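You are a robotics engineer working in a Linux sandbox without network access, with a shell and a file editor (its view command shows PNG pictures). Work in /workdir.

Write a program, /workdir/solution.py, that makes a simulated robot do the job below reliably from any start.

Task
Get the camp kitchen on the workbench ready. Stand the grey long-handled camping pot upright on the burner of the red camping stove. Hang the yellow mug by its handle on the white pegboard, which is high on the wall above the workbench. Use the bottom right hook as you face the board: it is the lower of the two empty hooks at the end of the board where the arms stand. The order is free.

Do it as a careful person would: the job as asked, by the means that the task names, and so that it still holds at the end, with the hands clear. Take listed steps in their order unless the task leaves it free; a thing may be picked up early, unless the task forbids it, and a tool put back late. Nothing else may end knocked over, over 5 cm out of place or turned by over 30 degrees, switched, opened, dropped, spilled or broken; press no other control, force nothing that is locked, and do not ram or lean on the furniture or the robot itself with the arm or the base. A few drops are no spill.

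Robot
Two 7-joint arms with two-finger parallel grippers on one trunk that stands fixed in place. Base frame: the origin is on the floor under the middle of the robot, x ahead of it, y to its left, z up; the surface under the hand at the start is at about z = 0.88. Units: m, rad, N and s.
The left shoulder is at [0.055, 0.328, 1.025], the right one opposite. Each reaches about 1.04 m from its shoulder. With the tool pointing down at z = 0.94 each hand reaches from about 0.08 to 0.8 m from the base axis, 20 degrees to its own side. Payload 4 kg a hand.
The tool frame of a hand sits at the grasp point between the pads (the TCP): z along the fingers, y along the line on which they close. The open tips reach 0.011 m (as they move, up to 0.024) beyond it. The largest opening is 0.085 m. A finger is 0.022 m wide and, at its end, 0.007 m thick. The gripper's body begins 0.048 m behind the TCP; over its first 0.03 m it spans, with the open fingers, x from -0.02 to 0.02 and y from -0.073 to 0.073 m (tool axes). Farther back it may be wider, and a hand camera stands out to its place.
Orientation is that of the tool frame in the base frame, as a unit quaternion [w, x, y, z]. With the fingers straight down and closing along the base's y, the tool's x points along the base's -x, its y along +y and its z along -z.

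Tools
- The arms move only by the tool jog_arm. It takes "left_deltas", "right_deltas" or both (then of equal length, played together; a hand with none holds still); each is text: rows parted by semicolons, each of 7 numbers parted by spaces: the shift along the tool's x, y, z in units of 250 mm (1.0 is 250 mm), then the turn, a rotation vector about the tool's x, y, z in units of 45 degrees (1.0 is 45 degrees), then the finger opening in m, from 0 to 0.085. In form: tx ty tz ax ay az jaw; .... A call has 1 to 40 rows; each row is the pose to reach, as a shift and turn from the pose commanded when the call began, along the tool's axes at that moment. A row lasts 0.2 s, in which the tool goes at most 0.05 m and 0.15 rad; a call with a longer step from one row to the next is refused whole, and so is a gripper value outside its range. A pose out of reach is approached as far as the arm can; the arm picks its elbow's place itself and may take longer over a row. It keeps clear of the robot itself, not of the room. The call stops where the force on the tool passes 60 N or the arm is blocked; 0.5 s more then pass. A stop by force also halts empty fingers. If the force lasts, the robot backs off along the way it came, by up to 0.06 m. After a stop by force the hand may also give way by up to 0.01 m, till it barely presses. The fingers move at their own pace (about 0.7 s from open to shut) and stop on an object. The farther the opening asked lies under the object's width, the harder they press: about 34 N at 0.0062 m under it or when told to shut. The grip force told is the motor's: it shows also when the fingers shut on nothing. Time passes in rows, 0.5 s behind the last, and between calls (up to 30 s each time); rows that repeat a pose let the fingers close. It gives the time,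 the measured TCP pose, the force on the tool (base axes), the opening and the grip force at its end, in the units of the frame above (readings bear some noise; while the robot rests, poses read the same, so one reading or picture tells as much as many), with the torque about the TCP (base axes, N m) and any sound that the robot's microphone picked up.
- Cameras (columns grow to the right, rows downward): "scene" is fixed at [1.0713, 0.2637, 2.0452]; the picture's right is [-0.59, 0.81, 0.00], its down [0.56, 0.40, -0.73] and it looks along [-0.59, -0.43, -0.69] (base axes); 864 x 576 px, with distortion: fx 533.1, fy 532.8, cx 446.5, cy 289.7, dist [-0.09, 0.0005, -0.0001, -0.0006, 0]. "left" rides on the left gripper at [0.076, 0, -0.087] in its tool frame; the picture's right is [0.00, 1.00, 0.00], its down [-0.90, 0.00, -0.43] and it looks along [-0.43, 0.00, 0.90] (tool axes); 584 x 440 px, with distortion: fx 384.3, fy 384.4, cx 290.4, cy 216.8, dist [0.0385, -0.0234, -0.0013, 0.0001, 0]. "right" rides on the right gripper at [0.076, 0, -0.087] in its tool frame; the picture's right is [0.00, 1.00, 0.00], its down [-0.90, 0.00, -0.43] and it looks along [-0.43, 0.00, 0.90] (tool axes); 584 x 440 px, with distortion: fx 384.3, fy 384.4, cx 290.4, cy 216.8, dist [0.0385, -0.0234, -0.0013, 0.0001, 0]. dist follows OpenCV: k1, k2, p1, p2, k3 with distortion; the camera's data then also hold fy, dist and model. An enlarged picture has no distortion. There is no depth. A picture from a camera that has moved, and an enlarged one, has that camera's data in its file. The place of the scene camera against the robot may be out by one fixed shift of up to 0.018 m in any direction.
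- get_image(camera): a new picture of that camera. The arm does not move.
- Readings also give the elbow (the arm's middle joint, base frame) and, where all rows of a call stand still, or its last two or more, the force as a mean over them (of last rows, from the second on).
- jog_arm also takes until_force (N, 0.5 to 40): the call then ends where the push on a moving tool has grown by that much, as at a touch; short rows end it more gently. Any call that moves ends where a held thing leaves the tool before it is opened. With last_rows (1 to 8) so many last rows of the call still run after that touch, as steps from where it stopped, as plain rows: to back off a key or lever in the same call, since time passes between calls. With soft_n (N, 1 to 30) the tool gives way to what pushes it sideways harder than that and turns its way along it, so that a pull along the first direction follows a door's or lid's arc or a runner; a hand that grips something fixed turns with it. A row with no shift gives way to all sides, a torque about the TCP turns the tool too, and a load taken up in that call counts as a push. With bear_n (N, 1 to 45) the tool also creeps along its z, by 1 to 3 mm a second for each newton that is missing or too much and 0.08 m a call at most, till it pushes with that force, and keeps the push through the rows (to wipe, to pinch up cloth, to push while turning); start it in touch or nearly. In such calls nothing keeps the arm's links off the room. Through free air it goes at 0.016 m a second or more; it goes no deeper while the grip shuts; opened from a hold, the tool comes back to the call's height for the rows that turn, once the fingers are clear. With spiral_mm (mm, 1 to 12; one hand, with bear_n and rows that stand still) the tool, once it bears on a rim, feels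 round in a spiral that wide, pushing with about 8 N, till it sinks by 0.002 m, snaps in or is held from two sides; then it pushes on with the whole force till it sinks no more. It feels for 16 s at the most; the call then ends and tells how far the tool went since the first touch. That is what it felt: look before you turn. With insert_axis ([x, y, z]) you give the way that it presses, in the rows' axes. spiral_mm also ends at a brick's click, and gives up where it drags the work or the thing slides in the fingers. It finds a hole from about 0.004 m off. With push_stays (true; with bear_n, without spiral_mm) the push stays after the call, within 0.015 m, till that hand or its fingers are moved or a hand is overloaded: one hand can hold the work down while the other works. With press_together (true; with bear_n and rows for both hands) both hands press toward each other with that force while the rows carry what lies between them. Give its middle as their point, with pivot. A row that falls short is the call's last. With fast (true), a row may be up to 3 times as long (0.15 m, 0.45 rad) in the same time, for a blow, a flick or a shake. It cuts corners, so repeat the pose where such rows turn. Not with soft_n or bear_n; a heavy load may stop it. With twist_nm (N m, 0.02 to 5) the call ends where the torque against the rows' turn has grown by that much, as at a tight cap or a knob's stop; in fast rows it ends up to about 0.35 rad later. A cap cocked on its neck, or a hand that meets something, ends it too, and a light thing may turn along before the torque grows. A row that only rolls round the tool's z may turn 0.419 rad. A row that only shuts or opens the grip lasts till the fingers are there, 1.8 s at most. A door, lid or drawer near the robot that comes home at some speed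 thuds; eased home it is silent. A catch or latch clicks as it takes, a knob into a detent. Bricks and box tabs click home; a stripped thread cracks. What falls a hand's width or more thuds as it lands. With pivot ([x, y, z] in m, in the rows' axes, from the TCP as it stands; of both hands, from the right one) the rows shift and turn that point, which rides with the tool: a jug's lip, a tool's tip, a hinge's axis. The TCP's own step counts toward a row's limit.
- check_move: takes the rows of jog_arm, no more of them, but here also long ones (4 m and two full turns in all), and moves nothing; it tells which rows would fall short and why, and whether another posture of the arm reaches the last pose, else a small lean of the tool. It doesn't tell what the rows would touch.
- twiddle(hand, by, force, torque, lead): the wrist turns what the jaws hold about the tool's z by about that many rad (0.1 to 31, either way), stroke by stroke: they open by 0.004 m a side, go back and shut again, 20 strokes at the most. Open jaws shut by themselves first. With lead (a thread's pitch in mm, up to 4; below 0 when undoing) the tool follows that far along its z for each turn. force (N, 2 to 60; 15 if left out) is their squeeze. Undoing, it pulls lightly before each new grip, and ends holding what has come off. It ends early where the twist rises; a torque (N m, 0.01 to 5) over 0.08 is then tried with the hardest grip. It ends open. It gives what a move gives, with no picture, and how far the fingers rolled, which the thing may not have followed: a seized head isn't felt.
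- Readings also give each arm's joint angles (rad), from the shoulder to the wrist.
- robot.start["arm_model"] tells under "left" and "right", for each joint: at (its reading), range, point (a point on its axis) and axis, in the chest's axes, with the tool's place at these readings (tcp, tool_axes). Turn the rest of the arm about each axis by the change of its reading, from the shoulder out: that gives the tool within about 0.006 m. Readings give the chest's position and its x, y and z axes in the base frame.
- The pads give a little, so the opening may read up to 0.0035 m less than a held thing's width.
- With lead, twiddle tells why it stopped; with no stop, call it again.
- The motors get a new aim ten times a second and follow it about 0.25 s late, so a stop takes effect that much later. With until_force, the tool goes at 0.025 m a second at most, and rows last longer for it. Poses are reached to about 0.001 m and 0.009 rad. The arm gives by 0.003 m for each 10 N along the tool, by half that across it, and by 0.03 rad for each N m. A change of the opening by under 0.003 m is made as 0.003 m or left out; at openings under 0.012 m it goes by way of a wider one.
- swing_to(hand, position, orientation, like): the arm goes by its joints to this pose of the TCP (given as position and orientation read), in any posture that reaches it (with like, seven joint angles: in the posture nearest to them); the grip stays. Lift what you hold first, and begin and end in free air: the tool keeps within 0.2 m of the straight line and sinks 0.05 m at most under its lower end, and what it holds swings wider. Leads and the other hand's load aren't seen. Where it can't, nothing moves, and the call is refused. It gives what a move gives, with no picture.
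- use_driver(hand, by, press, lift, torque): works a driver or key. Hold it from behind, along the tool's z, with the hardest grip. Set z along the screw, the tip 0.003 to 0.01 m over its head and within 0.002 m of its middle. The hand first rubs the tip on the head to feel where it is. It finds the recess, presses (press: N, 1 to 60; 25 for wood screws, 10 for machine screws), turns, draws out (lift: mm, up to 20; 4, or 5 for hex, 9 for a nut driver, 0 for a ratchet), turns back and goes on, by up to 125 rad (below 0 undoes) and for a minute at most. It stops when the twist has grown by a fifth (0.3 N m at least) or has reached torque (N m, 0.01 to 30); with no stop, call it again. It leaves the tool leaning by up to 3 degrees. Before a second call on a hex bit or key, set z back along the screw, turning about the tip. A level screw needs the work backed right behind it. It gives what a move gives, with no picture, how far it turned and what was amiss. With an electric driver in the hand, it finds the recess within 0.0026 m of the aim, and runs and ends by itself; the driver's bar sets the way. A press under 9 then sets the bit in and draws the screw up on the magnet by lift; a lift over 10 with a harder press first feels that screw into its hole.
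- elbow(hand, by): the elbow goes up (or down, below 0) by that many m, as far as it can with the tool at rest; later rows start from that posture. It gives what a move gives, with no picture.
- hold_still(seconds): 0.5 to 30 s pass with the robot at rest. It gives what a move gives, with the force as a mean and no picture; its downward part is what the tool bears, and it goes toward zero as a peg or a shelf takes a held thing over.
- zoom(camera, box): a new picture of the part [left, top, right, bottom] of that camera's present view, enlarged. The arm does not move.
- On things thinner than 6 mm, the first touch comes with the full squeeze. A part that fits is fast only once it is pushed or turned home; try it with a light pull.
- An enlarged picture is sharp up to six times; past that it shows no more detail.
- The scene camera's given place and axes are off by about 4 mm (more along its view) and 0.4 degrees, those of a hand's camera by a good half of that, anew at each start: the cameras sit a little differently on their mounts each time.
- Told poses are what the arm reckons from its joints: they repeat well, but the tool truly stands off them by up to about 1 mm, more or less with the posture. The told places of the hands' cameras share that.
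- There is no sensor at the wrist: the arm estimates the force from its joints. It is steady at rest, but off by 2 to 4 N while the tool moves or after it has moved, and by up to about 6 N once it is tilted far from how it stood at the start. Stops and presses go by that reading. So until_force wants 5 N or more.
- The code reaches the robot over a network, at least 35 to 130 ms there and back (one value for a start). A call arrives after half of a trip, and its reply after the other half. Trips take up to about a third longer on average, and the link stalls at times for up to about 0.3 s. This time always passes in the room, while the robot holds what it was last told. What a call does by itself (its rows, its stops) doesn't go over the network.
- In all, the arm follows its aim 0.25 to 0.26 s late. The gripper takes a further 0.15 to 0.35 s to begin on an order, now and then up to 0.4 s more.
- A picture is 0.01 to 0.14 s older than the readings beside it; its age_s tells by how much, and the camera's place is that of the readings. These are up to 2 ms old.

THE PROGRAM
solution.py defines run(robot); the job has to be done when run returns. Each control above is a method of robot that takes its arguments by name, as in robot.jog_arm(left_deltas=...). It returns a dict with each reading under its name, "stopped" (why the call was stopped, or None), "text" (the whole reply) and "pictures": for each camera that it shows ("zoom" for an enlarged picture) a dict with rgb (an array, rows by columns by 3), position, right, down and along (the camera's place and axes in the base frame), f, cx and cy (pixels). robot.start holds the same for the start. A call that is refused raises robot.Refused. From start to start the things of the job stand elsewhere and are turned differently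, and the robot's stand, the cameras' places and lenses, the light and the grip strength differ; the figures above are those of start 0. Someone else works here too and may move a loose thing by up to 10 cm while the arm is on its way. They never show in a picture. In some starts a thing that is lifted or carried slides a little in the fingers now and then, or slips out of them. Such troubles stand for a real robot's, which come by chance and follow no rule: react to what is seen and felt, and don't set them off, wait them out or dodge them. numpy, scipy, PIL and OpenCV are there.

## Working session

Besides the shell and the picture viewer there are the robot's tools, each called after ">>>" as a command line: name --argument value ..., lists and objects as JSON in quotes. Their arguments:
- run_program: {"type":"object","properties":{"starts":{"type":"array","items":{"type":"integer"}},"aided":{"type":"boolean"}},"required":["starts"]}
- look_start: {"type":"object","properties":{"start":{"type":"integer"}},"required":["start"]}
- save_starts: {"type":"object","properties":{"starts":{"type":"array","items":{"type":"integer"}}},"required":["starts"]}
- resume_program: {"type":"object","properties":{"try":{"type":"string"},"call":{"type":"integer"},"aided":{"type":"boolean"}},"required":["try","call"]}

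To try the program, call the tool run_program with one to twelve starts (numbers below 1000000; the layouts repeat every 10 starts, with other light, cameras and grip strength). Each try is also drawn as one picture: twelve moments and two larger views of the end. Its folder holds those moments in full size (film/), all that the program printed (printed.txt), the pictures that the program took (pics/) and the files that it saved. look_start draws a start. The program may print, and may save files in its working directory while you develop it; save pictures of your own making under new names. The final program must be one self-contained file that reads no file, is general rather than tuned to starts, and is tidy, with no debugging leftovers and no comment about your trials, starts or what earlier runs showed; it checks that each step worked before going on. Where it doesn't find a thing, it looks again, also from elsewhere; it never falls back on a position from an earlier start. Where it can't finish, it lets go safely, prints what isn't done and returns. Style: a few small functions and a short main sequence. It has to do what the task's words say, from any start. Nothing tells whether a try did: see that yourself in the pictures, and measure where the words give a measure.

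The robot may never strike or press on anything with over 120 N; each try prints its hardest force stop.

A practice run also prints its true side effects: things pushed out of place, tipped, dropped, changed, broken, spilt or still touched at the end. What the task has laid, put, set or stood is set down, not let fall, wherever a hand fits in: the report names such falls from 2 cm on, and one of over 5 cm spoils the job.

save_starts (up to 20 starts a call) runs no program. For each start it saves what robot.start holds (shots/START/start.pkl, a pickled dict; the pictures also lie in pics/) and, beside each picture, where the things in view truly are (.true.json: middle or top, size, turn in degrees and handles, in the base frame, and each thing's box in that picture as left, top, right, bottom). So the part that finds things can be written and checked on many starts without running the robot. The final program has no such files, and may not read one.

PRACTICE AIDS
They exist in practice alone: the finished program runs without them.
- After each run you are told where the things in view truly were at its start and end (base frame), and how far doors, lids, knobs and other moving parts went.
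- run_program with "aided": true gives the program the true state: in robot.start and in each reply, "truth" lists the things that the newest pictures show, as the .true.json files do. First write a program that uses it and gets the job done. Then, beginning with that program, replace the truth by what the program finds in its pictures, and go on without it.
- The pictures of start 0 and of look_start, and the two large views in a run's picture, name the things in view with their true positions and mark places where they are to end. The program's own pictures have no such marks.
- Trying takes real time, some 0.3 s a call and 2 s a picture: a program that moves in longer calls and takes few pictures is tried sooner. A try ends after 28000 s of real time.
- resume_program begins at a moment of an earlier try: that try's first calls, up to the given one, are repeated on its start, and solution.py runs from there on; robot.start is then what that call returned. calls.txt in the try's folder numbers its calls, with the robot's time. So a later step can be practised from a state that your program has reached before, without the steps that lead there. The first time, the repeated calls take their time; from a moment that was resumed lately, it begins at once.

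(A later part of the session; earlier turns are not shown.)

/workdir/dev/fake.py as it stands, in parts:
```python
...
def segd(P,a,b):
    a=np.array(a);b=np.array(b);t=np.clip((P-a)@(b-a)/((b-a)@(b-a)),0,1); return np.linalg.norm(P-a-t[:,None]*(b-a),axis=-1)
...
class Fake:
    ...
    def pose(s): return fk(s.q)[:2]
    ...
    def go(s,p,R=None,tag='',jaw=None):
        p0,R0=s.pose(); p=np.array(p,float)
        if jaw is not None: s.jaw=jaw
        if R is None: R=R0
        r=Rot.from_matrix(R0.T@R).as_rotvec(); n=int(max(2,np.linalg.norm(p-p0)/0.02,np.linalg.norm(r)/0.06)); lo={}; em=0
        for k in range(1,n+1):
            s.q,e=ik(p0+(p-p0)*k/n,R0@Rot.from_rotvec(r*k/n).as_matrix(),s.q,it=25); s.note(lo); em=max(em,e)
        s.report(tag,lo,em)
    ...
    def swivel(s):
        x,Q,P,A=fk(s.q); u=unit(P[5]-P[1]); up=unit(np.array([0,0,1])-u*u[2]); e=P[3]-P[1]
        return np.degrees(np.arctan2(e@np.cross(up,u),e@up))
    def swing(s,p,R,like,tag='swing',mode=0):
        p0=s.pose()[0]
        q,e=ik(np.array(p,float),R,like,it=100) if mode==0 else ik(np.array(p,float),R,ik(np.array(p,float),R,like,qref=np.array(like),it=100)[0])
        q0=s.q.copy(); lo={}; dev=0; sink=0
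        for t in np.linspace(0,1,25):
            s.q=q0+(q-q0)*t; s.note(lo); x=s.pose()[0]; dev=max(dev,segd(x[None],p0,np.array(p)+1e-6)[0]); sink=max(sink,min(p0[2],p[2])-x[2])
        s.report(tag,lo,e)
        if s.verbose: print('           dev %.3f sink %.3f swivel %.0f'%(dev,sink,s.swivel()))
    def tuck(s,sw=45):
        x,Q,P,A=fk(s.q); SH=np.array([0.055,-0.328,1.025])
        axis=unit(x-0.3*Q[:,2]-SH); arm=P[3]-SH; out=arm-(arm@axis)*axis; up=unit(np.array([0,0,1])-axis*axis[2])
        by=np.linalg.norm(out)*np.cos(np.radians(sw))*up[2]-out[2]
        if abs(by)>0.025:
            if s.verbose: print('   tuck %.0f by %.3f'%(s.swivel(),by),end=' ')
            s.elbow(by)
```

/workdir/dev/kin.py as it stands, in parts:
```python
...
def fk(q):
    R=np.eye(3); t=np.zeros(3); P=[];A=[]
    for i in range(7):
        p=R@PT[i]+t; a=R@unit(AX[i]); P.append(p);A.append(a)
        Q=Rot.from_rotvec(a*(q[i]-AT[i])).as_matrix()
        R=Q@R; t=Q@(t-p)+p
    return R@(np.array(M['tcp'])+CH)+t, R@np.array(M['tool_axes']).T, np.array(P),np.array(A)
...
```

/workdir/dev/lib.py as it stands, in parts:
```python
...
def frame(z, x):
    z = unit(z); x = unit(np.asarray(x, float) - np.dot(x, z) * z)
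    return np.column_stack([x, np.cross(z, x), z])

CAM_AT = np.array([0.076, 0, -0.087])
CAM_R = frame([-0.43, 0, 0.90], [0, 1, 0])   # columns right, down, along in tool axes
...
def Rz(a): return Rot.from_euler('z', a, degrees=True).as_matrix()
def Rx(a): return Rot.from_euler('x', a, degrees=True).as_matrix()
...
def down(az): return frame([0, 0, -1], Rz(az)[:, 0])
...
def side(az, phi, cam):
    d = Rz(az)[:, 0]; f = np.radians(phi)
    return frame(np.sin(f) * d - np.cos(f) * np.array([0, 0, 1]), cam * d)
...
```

```bash
cd /workdir; cat >> dev/fake.py <<'EOF'
    def travel(s,p,R=None,tag='',jaw=None,lo=35,hi=70,to=52):
        p0,R0=s.pose(); p=np.array(p,float); R=R0 if R is None else R
        r=Rot.from_matrix(R0.T@R).as_rotvec(); n=int(np.ceil(max(0.01,np.linalg.norm(p-p0)/0.12,np.linalg.norm(r)/0.5)))
        v=s.verbose; s.verbose=False; keep=s.worst; s.worst={}; log=[]
        for k in range(1,n+1):
            s.go(p0+(p-p0)*k/n,R0@Rot.from_rotvec(r*k/n).as_matrix(),tag,jaw)
            sw=s.swivel(); log.append('%.0f'%sw)
            if not lo<sw<hi: s.tuck(to); log[-1]+='>%.0f'%s.swivel()
        s.verbose=v; w=s.worst; s.worst=keep
        for k,t in w.items():
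            if k not in keep or (t[0]>keep[k][0] if k=='err' else t[0]<keep[k][0]): keep[k]=t
        if v: print('%-10s'%tag,'q',np.round(s.q,2),' '.join(log),'|',' '.join('%s %.3f'%(k,t[0]) for k,t in w.items() if (k=='err' and t[0]>0.002) or (k=='lim' and t[0]<0.15) or ('/' in k and t[0]<0.04)))
EOF
cat > dev/f4.py <<'EOF'
exec(open('/workdir/dev/fake.py').read())
import sys
def view(T,R,d): return np.array(T)-R@(CAM_AT+d*CAM_R[:,2])
def job(off,yaw=-35,verbose=True):
    a=Fake(off); a.verbose=verbose; off=a.off; T=a.travel
    hook=np.array([0.632,-0.571,1.553])+off; burner=np.array([0.515,-0.41,0.983])+off
    tip=hook+[0,0.037,0.0167]; pot=np.array([0.374,-0.138,0.88])+off; mug=np.array([0.78,-0.1195,0.888])+off
    T([0.40,-0.25,1.15],down(270)); T([0.45,-0.2,1.15],down(350))
    T(burner+[0,0.03,0.15],down(20),'burner view')
    T(view(pot+[0,0,0.086],down(-20),0.28),down(-20),'pot view')
    g=pot+Rz(70)[:,0]*0.069+[0,0,0.07]
    T(g+[0,0,0.08],down(-20),'pot pre',jaw=0.035); a.go(g,tag='pot'); a.go(g+[0,0,0.14])
    g2=burner+Rz(110)[:,0]*0.069+[0,0,0.07]
    T(g2+[0,0,0.035],down(20),'over'); a.go(g2); a.go(g2+[0,0,0.1]); a.pot=burner
    gp=np.array([0,0,0.075]); gR=side(-50,60,-1)
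    def at(y,z,gam):
        Rm=Rx(gam)@frame([-1,0,0],[0,0,1])
        return tip+[0,y,z]+Rm@(gp-[0.0718,0,0.050]),Rm@gR
    a.jaw=0.085
    T([0.52,-0.25,1.2],side(-60,50,-1),'up')
    T([0.54,-0.30,1.38],at(0,0,20)[1],'survey0')
    T([0.52,-0.34,1.54],at(0,0,36)[1],'survey1')
    T([0.59,-0.38,1.46],Rz(-15)@at(0,0,25)[1],'survey2')
    for gam in (40,0):
        R=at(0,0,gam)[1]; T(view(hook,R,0.24),R,'fine%d'%gam); print(a.pose()[0])
    T([0.54,-0.30,1.38],at(0,0,20)[1],'survey0')
    R=side(-40,35,1); g=mug+gp
    T([0.55,-0.15,1.18],R,jaw=0.085); T(g-0.16*R[:,2],tag='mug hi'); a.go(g,tag='mug'); a.mug=np.array([[0,0,0],[0,0,-0.035]])@R
    a.go(g+[-0.05,0,0.16]); o=pot+[0.035,-0.01,0]; g=o+gp; R2=Rz(yaw+90)@R
    T(g+[0,0,0.16],R2,'carry'); a.go(g,tag='set'); a.mug=None
    a.go(g-0.06*a.pose()[1][:,2])
    R=Rz(yaw)@gR
    T(g+[0,0.02,0.13],down(yaw+90),'turn'); T(g-0.09*R[:,2]+[0,0,0.03],R,'mug2 hi'); a.go(g-0.07*R[:,2]); a.go(g,tag='mug2'); a.mug=np.array([[0,0,0],[0,0,-0.035]])@R
    a.go(g+[0,0,0.14])
    p,R=at(0.05,0.03,30)
    T([0.55,-0.33+off[1]/2,1.40],R,'way'); T(p,R,'pre')
    for w in [(0.02,0.026,30),(-0.003,0.017,30),(-0.022,-0.001,30),(-0.032,-0.008,0)]: a.go(*at(*w),tag='thread')
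    a.mug=None; p,R=a.pose(); a.go(p-0.1*R[:,2])
    return a
job((0,0,0))
job((0.05,-0.1,0))
job((0.05,0,0))
EOF
python3 dev/f4.py
```

```text
           q [-1.91 -0.53 -1.35  1.41 -0.53  1.82 -1.12] 31>53 46 39 34>53 | 
           q [-2.12 -0.43 -1.88  1.23 -0.41  1.75 -0.05] 45 40 37 | 
burner view q [-2.64 -0.6  -1.79  1.13 -0.6   1.82  0.99] 35>53 49 | 
pot view   q [-1.86 -0.68 -1.37  1.33 -0.7   1.88 -0.05] 51 56 64 | 
pot pre    q [-1.71 -0.85 -1.4   1.53 -0.85  1.72 -0.13] 67 69 | 
pot        q [-1.71 -0.95 -1.48  1.7  -0.94  1.57 -0.05] elbow [0.1  0.01 1.26] lim 0.37  
           q [-1.73 -0.78 -1.38  1.38 -0.8   1.84 -0.19] elbow [ 0.1  -0.03  1.32] lim 0.20  
over       q [-2.44 -0.58 -1.74  1.36 -0.57  1.66  0.96] 60 51 47 | 
           q [-2.43 -0.6  -1.75  1.45 -0.59  1.57  0.99] elbow [ 0.24 -0.16  1.37] lim 0.43  
           q [-2.51 -0.54 -1.75  1.15 -0.56  1.84  0.91] elbow [ 0.23 -0.19  1.38] lim 0.20  
up         q [-1.77 -0.57 -1.84  1.31  0.28  1.35  1.87] 50 51 48 44 | 
survey0    q [-1.65 -0.89 -1.49  1.62  1.06  0.88 -0.04] 50 65 82>52 66 | upper/mast -0.002 fore/mast 0.003
survey1    q [-1.74 -0.52 -1.58  1.03  0.86  1.19  0.5 ] 59 55 | 
survey2    q [-2.1  -0.81 -1.65  1.09  0.85  1.13  0.33] 64 | 
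fine40     q [-2.19 -0.47 -1.8   0.86  0.7   1.07  0.62] 48 | 
[ 0.591 -0.445  1.553]
fine0      q [-2.09 -0.67 -1.58  1.75 -1.03 -0.79  2.39] 60 129>51 | 
[ 0.591 -0.475  1.472]
survey0    q [-1.66 -0.75 -1.69  1.63 -1.89 -1.05  3.  ] 55 53 | lim 0.058
           q [-1.94 -0.49 -2.14  1.15 -3.03 -1.38  2.12] 53 52 49 33>33 | lim 0.020
mug hi     q [-2.43 -0.94 -2.59  0.43 -3.03 -1.57  2.03] 31>31 30>30 | lim 0.020
mug        q [-2.53 -1.04 -2.63  0.66 -3.03 -1.21  2.02] elbow [ 0.35 -0.11  1.24] lim 0.02  
           q [-2.53 -0.89 -2.63  0.44 -3.01 -1.55  2.12] elbow [ 0.32 -0.13  1.29] lim 0.02  
carry      q [-0.79  0.6  -2.16  1.97 -2.07 -1.35  1.85] 17>24 9>17 -23>-53 | upper/cabinet -0.055 fore/cabinet -0.050 lim 0.020
set        q [-0.54  0.59 -1.67  2.36 -1.67 -0.98  1.38] elbow [ 0.25 -0.46  1.38] lim 0.17  upper/cabinet -0.055 fore/cabinet -0.050 body/stove 0.037
           q [-0.77  0.54 -2.    2.32 -1.91 -1.05  1.53] elbow [ 0.2  -0.49  1.39] lim 0.19  upper/cabinet -0.055 fore/cabinet -0.050
turn       q [-0.32  0.64 -1.55  1.46 -2.5  -1.65  2.93] -62>-52 -63>-52 | upper/cabinet -0.055 fore/cabinet -0.050 lim 0.122
mug2 hi    q [ 0.75  1.05 -0.79  0.81 -2.16 -2.02  3.03] -53>-53 -48>-48 -41>-41 | upper/cabinet 0.030 fore/cabinet 0.035 err 0.252 lim 0.020
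           q [ 0.46  0.77 -0.9   1.4  -2.31 -1.85  2.86] elbow [ 0.32 -0.21  1.33] lim 0.05  
mug2       q [ 0.32  0.73 -0.91  1.62 -2.29 -1.7   2.83] elbow [ 0.33 -0.25  1.34] lim 0.21  
           q [ 0.28  0.61 -1.04  1.35 -2.31 -2.02  3.03] elbow [ 0.29 -0.27  1.37] lim 0.02  
way        q [ 0.22  0.36 -0.63  1.5  -1.28 -1.93  3.03] -27>-27 -20>-20 -18>-18 -14>-15 | err 0.032 lim 0.020
pre        q [ 0.43  0.26  0.11  1.12 -1.49 -1.35  3.03] -4>-9 2>2 | mug/hooks 0.035 err 0.107 lim 0.020
thread     q [ 0.5   0.24  0.3   1.17 -1.54 -1.24  3.03] elbow [ 0.15 -0.29  1.43] lim 0.02 ERR 0.097 mug/hooks 0.007
thread     q [ 0.52  0.22  0.4   1.23 -1.55 -1.17  3.03] elbow [ 0.15 -0.29  1.43] lim 0.02 ERR 0.084 mug/hooks -0.009 tips/hooks 0.024
thread     q [ 0.54  0.21  0.47  1.31 -1.54 -1.12  3.03] elbow [ 0.14 -0.29  1.44] lim 0.02 ERR 0.062 mug/hooks -0.009 tips/hooks 0.010
thread     q [ 0.41  0.27  0.63  1.72 -0.76 -1.14  2.65] elbow [ 0.17 -0.29  1.43] lim 0.05  mug/hooks -0.001 tips/hooks 0.007 tips/board 0.013 mug/board 0.019 tips/wall 0.028 wrist/cabinet 0.029 mug/wall 0.034
           q [ 0.57  0.21  0.57  1.98 -0.83 -1.43  2.67] elbow [ 0.14 -0.29  1.44] lim 0.39  tips/board 0.026 wrist/cabinet 0.029 tips/hooks 0.029
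           q [-1.91 -0.53 -1.35  1.41 -0.53  1.82 -1.12] 31>53 46 39 34>53 | 
           q [-2.12 -0.43 -1.88  1.23 -0.41  1.75 -0.05] 45 40 37 | 
burner view q [-3.03 -0.69 -2.02  0.82 -0.65  1.9   1.04] 36 38 48 | err 0.017 lim 0.020
pot view   q [-2.18 -0.56 -1.63  1.28 -0.57  1.78  0.06] 47 50 | lim 0.091
pot pre    q [-1.95 -0.68 -1.62  1.55 -0.67  1.55 -0.02] 51 53 | 
pot        q [-1.97 -0.76 -1.7   1.72 -0.77  1.38  0.07] elbow [ 0.16 -0.05  1.32] lim 0.55  
           q [-1.97 -0.62 -1.6   1.4  -0.63  1.7  -0.08] elbow [ 0.15 -0.09  1.36] lim 0.34  
over       q [-2.87 -0.63 -1.99  1.13 -0.57  1.7   1.05] 46 44 44 | 
           q [-2.84 -0.65 -2.    1.23 -0.59  1.6   1.08] elbow [ 0.3  -0.24  1.36] lim 0.20  
           q [-2.95 -0.61 -2.01  0.9  -0.58  1.9   1.  ] elbow [ 0.3  -0.27  1.37] lim 0.10  
up         q [-1.82 -0.5  -1.99  1.31  0.39  1.38  1.79] 46 44 41 37 | lim 0.142
survey0    q [-1.66 -0.74 -1.7   1.62  1.26  1.06 -0.15] 40 52 69 86>52 | upper/mast 0.004 fore/mast 0.009
survey1    q [-1.76 -0.45 -1.77  1.03  1.03  1.27  0.44] 47 44 | 
survey2    q [-2.12 -0.74 -1.81  1.09  1.01  1.21  0.27] 55 | 
fine40     q [-2.62 -0.46 -2.11  0.76  0.69  0.94  0.66] 47 39 | 
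[ 0.641 -0.545  1.553]
fine0      q [-2.46 -0.71 -1.71  1.61 -0.84 -0.72  2.14] 54 130>51 | 
[ 0.641 -0.575  1.472]
survey0    q [-1.66 -0.76 -1.67  1.63 -1.91 -1.04  3.  ] 55 56 55 | lim 0.050
           q [-1.94 -0.49 -2.14  1.15 -3.03 -1.38  2.12] 53 53 50 33>33 | lim 0.020
mug hi     q [-2.59 -0.89 -2.63  0.53 -3.03 -1.43  2.16] 29>30 27>27 | lim 0.020
mug        q [-2.71 -1.05 -2.68  0.62 -3.03 -1.15  2.16] elbow [ 0.39 -0.16  1.23] lim 0.02  
           q [-2.72 -0.88 -2.69  0.43 -3.02 -1.47  2.26] elbow [ 0.35 -0.18  1.29] lim 0.02  
carry      q [-1.25  0.61 -2.14  1.96 -2.2  -1.11  2.3 ] 14>18 6>8 -13>-53 | upper/cabinet -0.029 fore/cabinet -0.024 err 0.004 lim 0.020
set        q [-1.03  0.51 -1.58  2.34 -1.71 -0.58  1.83] elbow [ 0.15 -0.51  1.39] lim 0.19  upper/cabinet -0.029 fore/cabinet -0.024 body/stove 0.037
           q [-1.35  0.54 -1.98  2.31 -2.01 -0.72  2.08] elbow [ 0.09 -0.54  1.39] lim 0.20  upper/cabinet -0.008 fore/cabinet -0.003
turn       q [-0.53  0.82 -1.77  1.43 -2.31 -1.81  3.03] -56>-56 -70>-70 | upper/cabinet -0.030 fore/cabinet -0.025 lim 0.020
mug2 hi    q [ 0.43  0.98 -0.96  1.17 -2.07 -2.02  3.03] -67>-67 -56>-56 -45>-45 | err 0.207 lim 0.020
           q [ 0.21  0.82 -1.03  1.5  -2.15 -1.93  2.97] elbow [ 0.36 -0.27  1.32] lim 0.04  
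mug2       q [ 0.06  0.81 -1.04  1.68 -2.1  -1.8   2.95] elbow [ 0.36 -0.32  1.32] lim 0.09  
           q [ 0.    0.7  -1.25  1.42 -2.1  -2.02  3.03] elbow [ 0.33 -0.34  1.35] lim 0.02 ERR 0.058 
way        q [-0.09  0.35 -0.91  1.59 -1.21 -1.92  3.03] -36>-36 -28>-28 -23>-25 -20>-20 | err 0.019 lim 0.020
pre        q [ 0.14  0.33  0.06  1.02 -1.53 -1.1   3.03] -10>-13 -3>-9 1>1 | mug/hooks 0.035 err 0.109 lim 0.020
thread     q [ 0.13  0.32  0.15  1.05 -1.57 -1.02  3.03] elbow [ 0.19 -0.32  1.42] lim 0.02 ERR 0.102 mug/hooks 0.007
thread     q [ 0.1   0.32  0.19  1.09 -1.56 -0.96  3.03] elbow [ 0.19 -0.32  1.42] lim 0.02 ERR 0.090 mug/hooks -0.009 tips/hooks 0.024
thread     q [ 0.11  0.31  0.27  1.15 -1.55 -0.9   3.03] elbow [ 0.19 -0.32  1.42] lim 0.02 ERR 0.066 mug/hooks -0.009 tips/hooks 0.011
thread     q [ 0.01  0.41  0.44  1.5  -0.64 -0.99  2.51] elbow [ 0.23 -0.33  1.41] lim 0.07  mug/hooks -0.002 tips/hooks 0.007 tips/board 0.013 mug/board 0.019 tips/wall 0.028 wrist/cabinet 0.029 mug/wall 0.034
           q [ 0.15  0.32  0.41  1.82 -0.67 -1.27  2.51] elbow [ 0.19 -0.32  1.42] lim 0.54  tips/board 0.026 wrist/cabinet 0.029 tips/hooks 0.029
           q [-1.91 -0.53 -1.35  1.41 -0.53  1.82 -1.12] 31>53 46 39 34>53 | 
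           q [-2.12 -0.43 -1.88  1.23 -0.41  1.75 -0.05] 45 40 37 | 
burner view q [-2.85 -0.61 -2.14  0.92 -0.52  1.82  0.82] 37 40 | 
pot view   q [-2.1  -0.53 -1.88  1.19 -0.51  1.76 -0.28] 39 40 42 | 
pot pre    q [-1.92 -0.64 -1.9   1.4  -0.6   1.52 -0.37] 43 44 | 
pot        q [-1.92 -0.71 -1.95  1.56 -0.68  1.33 -0.3 ] elbow [ 0.14 -0.06  1.34] lim 0.59  
           q [-1.95 -0.59 -1.89  1.24 -0.56  1.68 -0.42] elbow [ 0.14 -0.1   1.37] lim 0.37  
over       q [-2.68 -0.56 -2.12  1.18 -0.47  1.64  0.8 ] 39 37 36 | 
           q [-2.66 -0.57 -2.12  1.28 -0.48  1.54  0.82] elbow [ 0.26 -0.21  1.38] lim 0.39  
           q [-2.75 -0.55 -2.13  0.96 -0.47  1.84  0.76] elbow [ 0.26 -0.23  1.38] lim 0.20  
up         q [-1.76 -0.6  -1.77  1.31  0.22  1.34  1.91] 39 37 34>52 47 | 
survey0    q [-1.65 -0.89 -1.49  1.62  1.05  0.88 -0.04] 55 69 86>53 67 | upper/mast -0.002 fore/mast 0.003
survey1    q [-1.74 -0.53 -1.58  1.03  0.85  1.19  0.51] 59 55 | 
survey2    q [-2.1  -0.81 -1.64  1.09  0.84  1.13  0.34] 65 | 
fine40     q [-2.44 -0.56 -1.93  0.64  0.58  1.11  0.68] 58 52 | 
[ 0.641 -0.445  1.553]
fine0      q [-2.24 -0.71 -1.71  1.6  -1.12 -0.78  2.47] 62 121>51 | 
[ 0.641 -0.475  1.472]
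survey0    q [-1.68 -0.69 -1.77  1.63 -1.83 -1.13  2.97] 50 48 | lim 0.085
           q [-1.94 -0.49 -2.14  1.15 -3.03 -1.38  2.12] 48 48 45 33>33 | lim 0.020
mug hi     q [-2.64 -1.29 -2.84  0.05 -2.84 -2.02  2.18] 31>31 30>30 27>27 | wrist/can1 0.023 wrist/can2 -0.003 body/can1 0.004 body/can2 0.002 tips/can1 -0.011 tips/can2 0.037 tips/bench 0.038 err 0.237 lim 0.020
mug        q [-2.8  -1.97 -3.03  0.05 -2.25 -2.02  3.03] elbow [ 0.42 -0.18  0.86] lim 0.02 ERR 0.610 upper/bench -0.055 fore/bench -0.050 fore/can2 -0.050 wrist/bench -0.048 wrist/can1 -0.026 wrist/can2 -0.022 body/bench -0.022 body/can1 -0.022 cam/bench -0.018 tips/bench -0.011 fore/can1 -0.009 upper/stove -0.001 tips/can1 0.004 body/can2 0.016 cam/ram 0.024 body/stove 0.029 tips/stove 0.031 fore/stove 0.036
           q [-2.56 -1.99 -3.03  0.05 -1.47 -1.96  3.03] elbow [ 0.37 -0.1   0.85] lim 0.02 ERR 0.434 upper/bench -0.055 fore/bench -0.050 wrist/bench -0.030 body/bench -0.022 tips/bench -0.011 cam/bench -0.008 upper/stove 0.003 mug/stove 0.005 body/can1 0.010 tips/stove 0.021 tips/can1 0.024 body/can2 0.028 fore/stove 0.038
carry      q [-0.75  0.61 -2.    1.88 -2.04 -1.27  1.97] 6>51 42 31>47 28>28 -16>-53 | upper/cabinet -0.055 upper/bench -0.006 fore/cabinet -0.050 fore/bench -0.050 wrist/can1 -0.019 wrist/can2 -0.048 wrist/bench -0.048 cam/can1 0.023 cam/can2 -0.018 cam/bench -0.018 body/can1 -0.022 body/can2 -0.016 body/bench -0.022 tips/can1 -0.011 tips/stove 0.040 tips/bench -0.011 mug/can1 -0.032 mug/stove -0.016 lim 0.020
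set        q [-0.53  0.66 -1.57  2.25 -1.63 -0.97  1.5 ] elbow [ 0.27 -0.47  1.36] lim 0.28  upper/cabinet -0.055 fore/cabinet -0.050 body/stove 0.037
           q [-0.73  0.58 -1.84  2.23 -1.85 -1.01  1.64] elbow [ 0.22 -0.49  1.38] lim 0.28  upper/cabinet -0.055 fore/cabinet -0.050
turn       q [-0.24  0.69 -1.44  1.31 -2.45 -1.69  3.03] -63>-52 -63>-53 | upper/cabinet -0.055 fore/cabinet -0.050 lim 0.020
mug2 hi    q [ 0.76  1.13 -0.72  0.49 -2.   -2.02  3.03] -61>-61 -52>-52 -40>-40 | err 0.337 lim 0.020
           q [ 0.44  0.78 -0.88  1.36 -2.21 -1.81  2.63] elbow [ 0.33 -0.21  1.33] lim 0.06  
mug2       q [ 0.29  0.74 -0.89  1.57 -2.18 -1.66  2.59] elbow [ 0.33 -0.26  1.34] lim 0.28  tips/bench 0.034
           q [ 0.29  0.6  -0.94  1.3  -2.24 -1.93  2.85] elbow [ 0.29 -0.27  1.38] lim 0.12  
way        q [ 0.22  0.36 -0.63  1.5  -1.28 -1.93  3.03] -27>-27 -20>-20 -16>-19 -13>-15 | err 0.004 lim 0.020
pre        q [ 0.65  0.42  0.62  0.95 -1.77 -1.15  3.03] -2>-7 5>19 | mug/hooks 0.035 err 0.123 lim 0.020
thread     q [ 0.39  0.36  0.24  0.99 -1.58 -1.21  3.03] elbow [ 0.2  -0.28  1.42] lim 0.02 ERR 0.113 mug/hooks 0.006
thread     q [ 0.35  0.35  0.24  1.05 -1.57 -1.16  3.03] elbow [ 0.2  -0.29  1.42] lim 0.02 ERR 0.099 mug/hooks -0.010 tips/hooks 0.024
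thread     q [ 0.35  0.33  0.3   1.13 -1.56 -1.11  3.03] elbow [ 0.19 -0.29  1.42] lim 0.02 ERR 0.077 mug/hooks -0.010 tips/hooks 0.012
thread     q [ 0.27  0.37  0.49  1.56 -0.8  -1.11  2.7 ] elbow [ 0.21 -0.29  1.42] lim 0.05  mug/hooks -0.003 tips/hooks 0.008 tips/board 0.013 mug/board 0.019 tips/wall 0.028 wrist/cabinet 0.029 mug/wall 0.034
           q [ 0.42  0.31  0.44  1.83 -0.84 -1.39  2.68] elbow [ 0.18 -0.28  1.42] lim 0.36  tips/board 0.026 wrist/cabinet 0.029 tips/hooks 0.029
```

```bash
cd /workdir; cat > dev/f5.py <<'EOF'
exec(open('/workdir/dev/fake.py').read())
import sys
def view(T,R,d): return np.array(T)-R@(CAM_AT+d*CAM_R[:,2])
LIKE=np.array([-2.0,-0.7,-1.6,1.3,0.0,1.4,0.3])
def job(off,mode,yaw=-35,verbose=True):
    a=Fake(off); a.verbose=False; off=a.off
    def T(p,R=None,tag='',jaw=None):
        if jaw is not None: a.jaw=jaw
        R=a.pose()[1] if R is None else R; p0=a.pose()[0]; q0=a.q.copy()
        a.worst={}; a.swing(p,R,LIKE,tag,mode); w=a.worst
        X=np.array([fk(q0+(a.q-q0)*t)[0] for t in np.linspace(0,1,15)])
        print('%-10s'%tag,'q',np.round(a.q,2),'sw %.0f dev %.3f sink %.3f'%(a.swivel(),segd(X,p0,np.array(p)+1e-6).max(),min(p0[2],p[2])-X[:,2].min()),'|',' '.join('%s %.3f'%(k,t[0]) for k,t in w.items() if (k=='err' and t[0]>0.002) or (k=='lim' and t[0]<0.15) or ('/' in k and t[0]<0.04)))
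    def G(*x,**k):
        a.verbose=True; a.go(*x,**k); a.verbose=False
    hook=np.array([0.632,-0.571,1.553])+off; burner=np.array([0.515,-0.41,0.983])+off
    tip=hook+[0,0.037,0.0167]; pot=np.array([0.374,-0.138,0.88])+off; mug=np.array([0.78,-0.1195,0.888])+off
    T([0.45,-0.25,1.15],down(0))
    T(burner+[0,0.03,0.13],down(20),'burner view')
    T(view(pot+[0,0,0.086],down(-20),0.28),down(-20),'pot view')
    g=pot+Rz(70)[:,0]*0.069+[0,0,0.07]
    T(g+[0,0,0.08],down(-20),'pot pre',jaw=0.035); G(g,tag='pot'); G(g+[0,0,0.14])
    g2=burner+Rz(110)[:,0]*0.069+[0,0,0.07]
    T(g2+[0,0,0.035],down(20),'over'); G(g2); G(g2+[0,0,0.1]); a.pot=burner
    gp=np.array([0,0,0.075]); gR=side(-50,60,-1)
    def at(y,z,gam):
        Rm=Rx(gam)@frame([-1,0,0],[0,0,1])
        return tip+[0,y,z]+Rm@(gp-[0.0718,0,0.050]),Rm@gR
    a.jaw=0.085
    T([0.52,-0.25,1.2],side(-60,50,-1),'up')
    T([0.54,-0.30,1.38],at(0,0,20)[1],'survey0')
    T([0.52,-0.34,1.54],at(0,0,36)[1],'survey1')
    T([0.59,-0.38,1.46],Rz(-15)@at(0,0,25)[1],'survey2')
    for gam in (40,0):
        R=at(0,0,gam)[1]; T(view(hook,R,0.24),R,'fine%d'%gam)
    T([0.54,-0.30,1.38],at(0,0,20)[1],'survey0')
    R=side(-40,35+(off[0]>0)*10,1); g=mug+gp
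    T([0.55,-0.15,1.18],R,jaw=0.085); T(g-0.16*R[:,2],tag='mug hi'); G(g,tag='mug'); a.mug=np.array([[0,0,0],[0,0,-0.035]])@R
    G(g+[-0.05,0,0.16]); o=pot+[0.035,-0.01,0]; g=o+gp; R2=Rz(yaw+90)@R
    T(g+[0,0,0.16],R2,'carry'); G(g,tag='set'); a.mug=None
    G(g-0.06*a.pose()[1][:,2])
    R=Rz(yaw)@gR
    T(g+[0,0.02,0.13],down(yaw+90),'turn'); T(g-0.09*R[:,2]+[0,0,0.03],R,'mug2 hi'); G(g-0.07*R[:,2]); G(g,tag='mug2'); a.mug=np.array([[0,0,0],[0,0,-0.035]])@R
    G(g+[0,0,0.14])
    p,R=at(0.05,0.03,30)
    T([0.55,-0.33+off[1]/2,1.40],R,'way'); T(p,R,'pre')
    for w in [(0.02,0.026,30),(-0.003,0.017,30),(-0.022,-0.001,30),(-0.032,-0.008,0)]: G(*at(*w),tag='thread')
    a.mug=None; p,R=a.pose(); G(p-0.1*R[:,2])
    T([0.55,-0.33+off[1]/2,1.40],at(0,0,30)[1],'way')
    return a
job((0,0,0),0);job((0,0,0),1)
job((0.05,0,0),1)
EOF
python3 dev/f5.py
```

```text
           q [-2.16 -0.43 -1.78  1.27 -0.43  1.76  0.28] sw 39 dev 0.005 sink 0.000 | 
burner view q [-2.69 -0.51 -2.04  1.19 -0.45  1.69  0.88] sw 37 dev 0.007 sink 0.000 | 
pot view   q [-1.85 -0.53 -1.59  1.33 -0.54  1.76 -0.21] sw 49 dev 0.018 sink 0.000 | 
pot pre    q [-1.7  -0.68 -1.64  1.53 -0.68  1.56 -0.29] sw 52 dev 0.005 sink -0.000 | 
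pot        q [-1.72 -0.77 -1.71  1.7  -0.77  1.38 -0.21] elbow [ 0.09 -0.04  1.32] lim 0.53  
           q [-1.72 -0.63 -1.62  1.38 -0.63  1.7  -0.35] elbow [ 0.09 -0.08  1.36] lim 0.34  
over       q [-2.52 -0.46 -2.    1.36 -0.42  1.58  0.83] sw 34 dev 0.024 sink 0.003 | 
           q [-2.51 -0.48 -2.01  1.46 -0.44  1.48  0.85] elbow [ 0.21 -0.2   1.39] lim 0.52  
           q [-2.58 -0.45 -2.    1.15 -0.41  1.77  0.79] elbow [ 0.21 -0.22  1.4 ] lim 0.27  
up         q [-1.85 -0.47 -2.08  1.31  0.44  1.39  1.74] sw 33 dev 0.016 sink 0.009 | 
survey0    q [-1.69 -1.09 -1.24  1.62  0.67  0.67  0.23] sw 86 dev 0.061 sink 0.000 | 
survey1    q [-1.75 -0.64 -1.34  1.03  0.58  1.1   0.63] sw 70 dev 0.020 sink 0.000 | 
survey2    q [-2.1  -0.93 -1.4   1.09  0.56  1.03  0.47] sw 80 dev 0.008 sink 0.000 | 
fine40     q [-2.17 -0.56 -1.53  0.86  0.41  1.    0.74] sw 63 dev 0.008 sink 0.000 | 
fine0      q [-2.36 -1.36 -0.81  1.76  0.67 -0.25 -0.01] sw 117 dev 0.041 sink 0.000 | cam/lever 0.040
survey0    q [-1.69 -1.09 -1.24  1.62  0.67  0.67  0.23] sw 86 dev 0.010 sink 0.000 | 
           q [-1.81 -0.78 -1.43  1.14 -0.49  1.47 -0.62] sw 71 dev 0.066 sink 0.000 | 
mug hi     q [-2.33 -1.05 -1.73  0.42 -0.68  1.64 -0.93] sw 75 dev 0.026 sink 0.000 | 
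mug        q [-2.38 -1.21 -1.78  0.65 -0.74  1.32 -0.84] elbow [ 0.34 -0.05  1.17] lim 0.44  
           q [-2.41 -1.   -1.74  0.42 -0.68  1.63 -0.83] elbow [ 0.32 -0.08  1.25] lim 0.39  
carry      q [-0.68 -0.38 -0.87  1.97 -0.41  0.83  0.2 ] sw 32 dev 0.161 sink -0.000 | upper/mast 0.028 fore/mast 0.033
set        q [-1.34 -0.2  -1.76  2.36 -0.44  0.16  0.19] elbow [ 0.03 -0.25  1.44] lim 0.17  body/stove 0.037
           q [-0.58 -0.31 -0.97  2.32 -0.38  0.41  0.12] elbow [-0.06 -0.26  1.42] lim 0.19  
turn       q [-1.89 -0.39 -1.98  1.46 -0.36  1.52  0.85] sw 30 dev 0.016 sink 0.000 | 
mug2 hi    q [-1.79 -1.01 -2.21  1.04  0.17  1.89  1.16] sw 45 dev 0.011 sink 0.000 | 
           q [-1.77 -1.04 -2.22  1.16  0.15  1.77  1.12] elbow [0.12 0.03 1.23] lim 0.21  
mug2       q [-1.77 -1.02 -2.2   1.4   0.16  1.55  1.1 ] elbow [0.12 0.03 1.24] lim 0.35  
           q [-1.77 -0.84 -2.13  1.23  0.29  1.79  1.26] elbow [ 0.11 -0.02  1.3 ] lim 0.25  
way        q [-1.72 -0.93 -1.28  1.49  0.58  0.77  0.33] sw 78 dev 0.060 sink 0.000 | 
pre        q [-2.1  -0.66 -1.42  1.09  0.53  0.75  0.62] sw 67 dev 0.018 sink 0.000 | mug/hooks 0.036
thread     q [-2.13 -0.64 -1.42  1.14  0.54  0.67  0.61] elbow [ 0.19 -0.11  1.36] lim 0.93  mug/hooks 0.010
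thread     q [-2.15 -0.64 -1.41  1.19  0.54  0.6   0.58] elbow [ 0.19 -0.11  1.36] lim 0.91  mug/hooks -0.004 tips/hooks 0.022
thread     q [-2.16 -0.65 -1.38  1.27  0.55  0.52  0.54] elbow [ 0.2  -0.11  1.36] lim 0.90  mug/hooks -0.002 tips/hooks 0.005
thread     q [-2.57 -1.27 -0.88  1.68  0.38 -0.36  0.22] elbow [ 0.4  -0.11  1.14] lim 0.48  tips/hooks 0.004 mug/hooks 0.004 tips/board 0.013 mug/board 0.019 tips/wall 0.028 wrist/cabinet 0.029 mug/wall 0.034
           q [-2.37 -1.4  -0.83  1.94  0.39 -0.39  0.24] elbow [ 0.35 -0.04  1.09] lim 0.52  tips/board 0.026 wrist/cabinet 0.029 tips/hooks 0.029
way        q [-1.72 -0.93 -1.28  1.49  0.58  0.77  0.33] sw 78 dev 0.018 sink 0.000 | wrist/cabinet 0.030
           q [-2.16 -0.44 -1.77  1.27 -0.43  1.76  0.28] sw 39 dev 0.005 sink 0.000 | 
burner view q [-2.67 -0.54 -1.97  1.19 -0.49  1.7   0.92] sw 40 dev 0.007 sink 0.000 | 
pot view   q [-1.85 -0.51 -1.63  1.33 -0.52  1.75 -0.24] sw 46 dev 0.019 sink 0.000 | 
pot pre    q [-1.71 -0.64 -1.7   1.53 -0.64  1.52 -0.33] sw 49 dev 0.005 sink -0.000 | 
pot        q [-1.73 -0.73 -1.77  1.7  -0.73  1.34 -0.25] elbow [ 0.09 -0.05  1.34] lim 0.57  
           q [-1.73 -0.59 -1.68  1.38 -0.59  1.67 -0.39] elbow [ 0.09 -0.09  1.37] lim 0.37  
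over       q [-2.5  -0.49 -1.93  1.36 -0.46  1.59  0.86] sw 37 dev 0.024 sink 0.001 | 
           q [-2.49 -0.51 -1.94  1.45 -0.48  1.5   0.89] elbow [ 0.22 -0.19  1.39] lim 0.50  
           q [-2.55 -0.47 -1.93  1.15 -0.45  1.79  0.82] elbow [ 0.22 -0.21  1.4 ] lim 0.25  
up         q [-1.84 -0.49 -2.04  1.31  0.42  1.39  1.76] sw 34 dev 0.017 sink 0.009 | 
survey0    q [-1.71 -1.15 -1.18  1.63  0.54  0.63  0.33] sw 91 dev 0.064 sink 0.000 | 
survey1    q [-1.77 -0.68 -1.27  1.03  0.47  1.07  0.69] sw 76 dev 0.019 sink 0.000 | 
survey2    q [-2.1  -0.95 -1.35  1.09  0.5   1.02  0.51] sw 83 dev 0.007 sink -0.000 | 
fine40     q [-2.17 -0.58 -1.47  0.86  0.33  0.99  0.78] sw 67 dev 0.008 sink 0.000 | 
fine0      q [-2.29 -1.27 -0.93  1.76  0.13 -0.19  0.63] sw 107 dev 0.048 sink -0.000 | cam/lever 0.026
survey0    q [-1.71 -1.15 -1.18  1.63  0.54  0.63  0.33] sw 91 dev 0.028 sink -0.000 | 
           q [-1.81 -0.76 -1.47  1.14 -0.45  1.46 -0.65] sw 68 dev 0.066 sink 0.000 | 
mug hi     q [-2.34 -1.02 -1.9   0.42 -0.52  1.62 -0.97] sw 66 dev 0.021 sink 0.000 | 
mug        q [-2.39 -1.16 -1.94  0.65 -0.57  1.28 -0.89] elbow [ 0.34 -0.06  1.19] lim 0.45  
           q [-2.42 -0.97 -1.91  0.43 -0.52  1.6  -0.86] elbow [ 0.32 -0.09  1.26] lim 0.39  
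carry      q [-1.08 -0.63 -0.88  1.97 -0.82  1.09  0.63] sw 58 dev 0.069 sink -0.000 | upper/mast 0.006 fore/mast 0.011
set        q [-1.28 -0.54 -1.4   2.36 -1.27  0.55  1.03] elbow [-0.01 -0.12  1.38] lim 0.17  body/stove 0.037 upper/mast 0.038
           q [-0.99 -0.61 -1.01  2.32 -0.99  0.73  0.79] elbow [-0.08 -0.13  1.37] lim 0.19  
turn       q [-1.89 -0.39 -1.99  1.46 -0.35  1.52  0.85] sw 29 dev 0.044 sink 0.003 | 
mug2 hi    q [-1.77 -1.03 -2.16  1.04  0.15  1.89  1.19] sw 48 dev 0.011 sink 0.000 | 
           q [-1.76 -1.05 -2.17  1.16  0.12  1.77  1.15] elbow [0.11 0.03 1.23] lim 0.21  
mug2       q [-1.75 -1.04 -2.16  1.4   0.12  1.54  1.13] elbow [0.11 0.03 1.24] lim 0.35  
           q [-1.75 -0.86 -2.08  1.23  0.27  1.78  1.29] elbow [ 0.1  -0.01  1.3 ] lim 0.26  
way        q [-1.73 -0.96 -1.24  1.49  0.49  0.75  0.4 ] sw 82 dev 0.063 sink 0.000 | 
pre        q [-2.1  -0.68 -1.38  1.09  0.45  0.73  0.66] sw 70 dev 0.018 sink 0.000 | mug/hooks 0.036
thread     q [-2.13 -0.66 -1.37  1.14  0.46  0.66  0.65] elbow [ 0.19 -0.1   1.35] lim 0.92  mug/hooks 0.010
thread     q [-2.15 -0.66 -1.37  1.19  0.47  0.59  0.63] elbow [ 0.2  -0.1   1.35] lim 0.90  mug/hooks -0.004 tips/hooks 0.022
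thread     q [-2.16 -0.68 -1.35  1.27  0.47  0.51  0.6 ] elbow [ 0.2  -0.1   1.35] lim 0.89  mug/hooks -0.002 tips/hooks 0.005
thread     q [-2.55 -1.25 -0.91  1.68  0.31 -0.35  0.32] elbow [ 0.39 -0.1   1.15] lim 0.50  tips/hooks 0.004 mug/hooks 0.004 tips/board 0.013 mug/board 0.019 tips/wall 0.028 wrist/cabinet 0.029 mug/wall 0.034
           q [-2.35 -1.38 -0.85  1.94  0.32 -0.38  0.34] elbow [ 0.35 -0.03  1.1 ] lim 0.54  tips/board 0.026 wrist/cabinet 0.029 tips/hooks 0.029
way        q [-1.73 -0.96 -1.24  1.49  0.49  0.75  0.4 ] sw 82 dev 0.019 sink -0.000 | wrist/cabinet 0.030
           q [-2.16 -0.44 -1.77  1.27 -0.43  1.76  0.28] sw 39 dev 0.005 sink 0.000 | 
burner view q [-2.8  -0.64 -2.04  0.99 -0.57  1.78  0.87] sw 44 dev 0.013 sink 0.000 | 
pot view   q [-2.07 -0.57 -1.76  1.18 -0.58  1.79 -0.22] sw 48 dev 0.017 sink 0.000 | 
pot pre    q [-1.89 -0.69 -1.8   1.4  -0.66  1.56 -0.32] sw 49 dev 0.005 sink 0.000 | 
pot        q [-1.89 -0.77 -1.86  1.56 -0.75  1.38 -0.24] elbow [ 0.14 -0.04  1.32] lim 0.54  
           q [-1.92 -0.64 -1.79  1.24 -0.63  1.71 -0.37] elbow [ 0.14 -0.09  1.36] lim 0.33  
over       q [-2.64 -0.59 -2.    1.18 -0.54  1.67  0.85] sw 41 dev 0.022 sink 0.000 | 
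           q [-2.61 -0.61 -2.01  1.28 -0.55  1.57  0.87] elbow [ 0.27 -0.19  1.37] lim 0.42  
           q [-2.71 -0.58 -2.02  0.96 -0.54  1.87  0.8 ] elbow [ 0.27 -0.22  1.37] lim 0.18  
up         q [-1.84 -0.49 -2.04  1.31  0.42  1.39  1.76] sw 34 dev 0.026 sink 0.007 | 
survey0    q [-1.71 -1.15 -1.18  1.63  0.54  0.63  0.33] sw 91 dev 0.064 sink 0.000 | 
survey1    q [-1.77 -0.68 -1.27  1.03  0.47  1.07  0.69] sw 76 dev 0.019 sink 0.000 | 
survey2    q [-2.1  -0.95 -1.35  1.09  0.5   1.02  0.51] sw 83 dev 0.007 sink -0.000 | 
fine40     q [-2.4  -0.65 -1.57  0.64  0.2   1.07  0.81] sw 71 dev 0.020 sink 0.000 | 
fine0      q [-2.37 -1.3  -0.96  1.6   0.15 -0.09  0.55] sw 109 dev 0.051 sink -0.000 | cam/lever 0.028 tips/hooks 0.035
survey0    q [-1.71 -1.15 -1.18  1.63  0.54  0.63  0.33] sw 91 dev 0.016 sink -0.000 | 
           q [-1.68 -0.86 -1.35  1.27 -0.43  1.3  -0.66] sw 76 dev 0.048 sink -0.000 | 
mug hi     q [-2.31 -1.12 -1.85  0.39 -0.45  1.51 -1.05] sw 70 dev 0.029 sink 0.000 | 
mug        q [-2.45 -1.27 -1.89  0.45 -0.5   1.26 -1.02] elbow [ 0.36 -0.06  1.14] lim 0.39  
           q [-2.47 -1.07 -1.87  0.27 -0.47  1.54 -0.94] elbow [ 0.34 -0.09  1.22] lim 0.24  
carry      q [-1.1  -0.58 -0.97  2.06 -0.99  0.81  0.78] sw 51 dev 0.104 sink -0.000 | upper/mast 0.016 fore/mast 0.021
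set        q [-1.5  -0.53 -1.61  2.42 -1.95  0.5   1.69] elbow [ 0.03 -0.11  1.38] lim 0.11  body/stove 0.033
           q [-0.67 -0.15 -1.15  2.43 -1.7  -0.06  1.45] elbow [ 0.   -0.3   1.44] lim 0.10  body/stove 0.035
turn       q [-2.08 -0.49 -2.06  1.32 -0.43  1.58  0.92] sw 34 dev 0.142 sink 0.000 | lim 0.099
mug2 hi    q [-1.89 -1.09 -2.13  0.88  0.12  1.92  1.27] sw 51 dev 0.017 sink 0.000 | lim 0.125
           q [-1.87 -1.11 -2.14  1.01  0.1   1.8   1.22] elbow [0.16 0.04 1.21] lim 0.19  
mug2       q [-1.85 -1.1  -2.13  1.26  0.1   1.56  1.21] elbow [0.15 0.04 1.21] lim 0.33  
           q [-1.87 -0.93 -2.06  1.09  0.23  1.79  1.38] elbow [ 0.15 -0.    1.27] lim 0.25  
way        q [-1.73 -0.96 -1.24  1.49  0.49  0.75  0.4 ] sw 82 dev 0.054 sink 0.000 | 
pre        q [-2.29 -0.72 -1.49  0.9   0.36  0.8   0.7 ] sw 71 dev 0.025 sink 0.000 | mug/hooks 0.036
thread     q [-2.32 -0.71 -1.49  0.96  0.36  0.72  0.69] elbow [ 0.24 -0.12  1.34] lim 0.74  mug/hooks 0.010
thread     q [-2.33 -0.71 -1.48  1.01  0.36  0.65  0.67] elbow [ 0.24 -0.12  1.34] lim 0.72  mug/hooks -0.004 tips/hooks 0.022
thread     q [-2.34 -0.72 -1.46  1.1   0.37  0.57  0.64] elbow [ 0.25 -0.12  1.34] lim 0.72  mug/hooks -0.002 tips/hooks 0.005
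thread     q [-2.6  -1.26 -0.96  1.52  0.28 -0.22  0.31] elbow [ 0.4  -0.12  1.15] lim 0.45  tips/hooks 0.004 mug/hooks 0.004 tips/board 0.013 mug/board 0.019 tips/wall 0.028 wrist/cabinet 0.029 mug/wall 0.034
           q [-2.4  -1.4  -0.91  1.8   0.28 -0.26  0.32] elbow [ 0.36 -0.05  1.09] lim 0.49  tips/board 0.026 wrist/cabinet 0.029 tips/hooks 0.029
way        q [-1.73 -0.96 -1.24  1.49  0.49  0.75  0.4 ] sw 82 dev 0.009 sink -0.000 | wrist/cabinet 0.030
```

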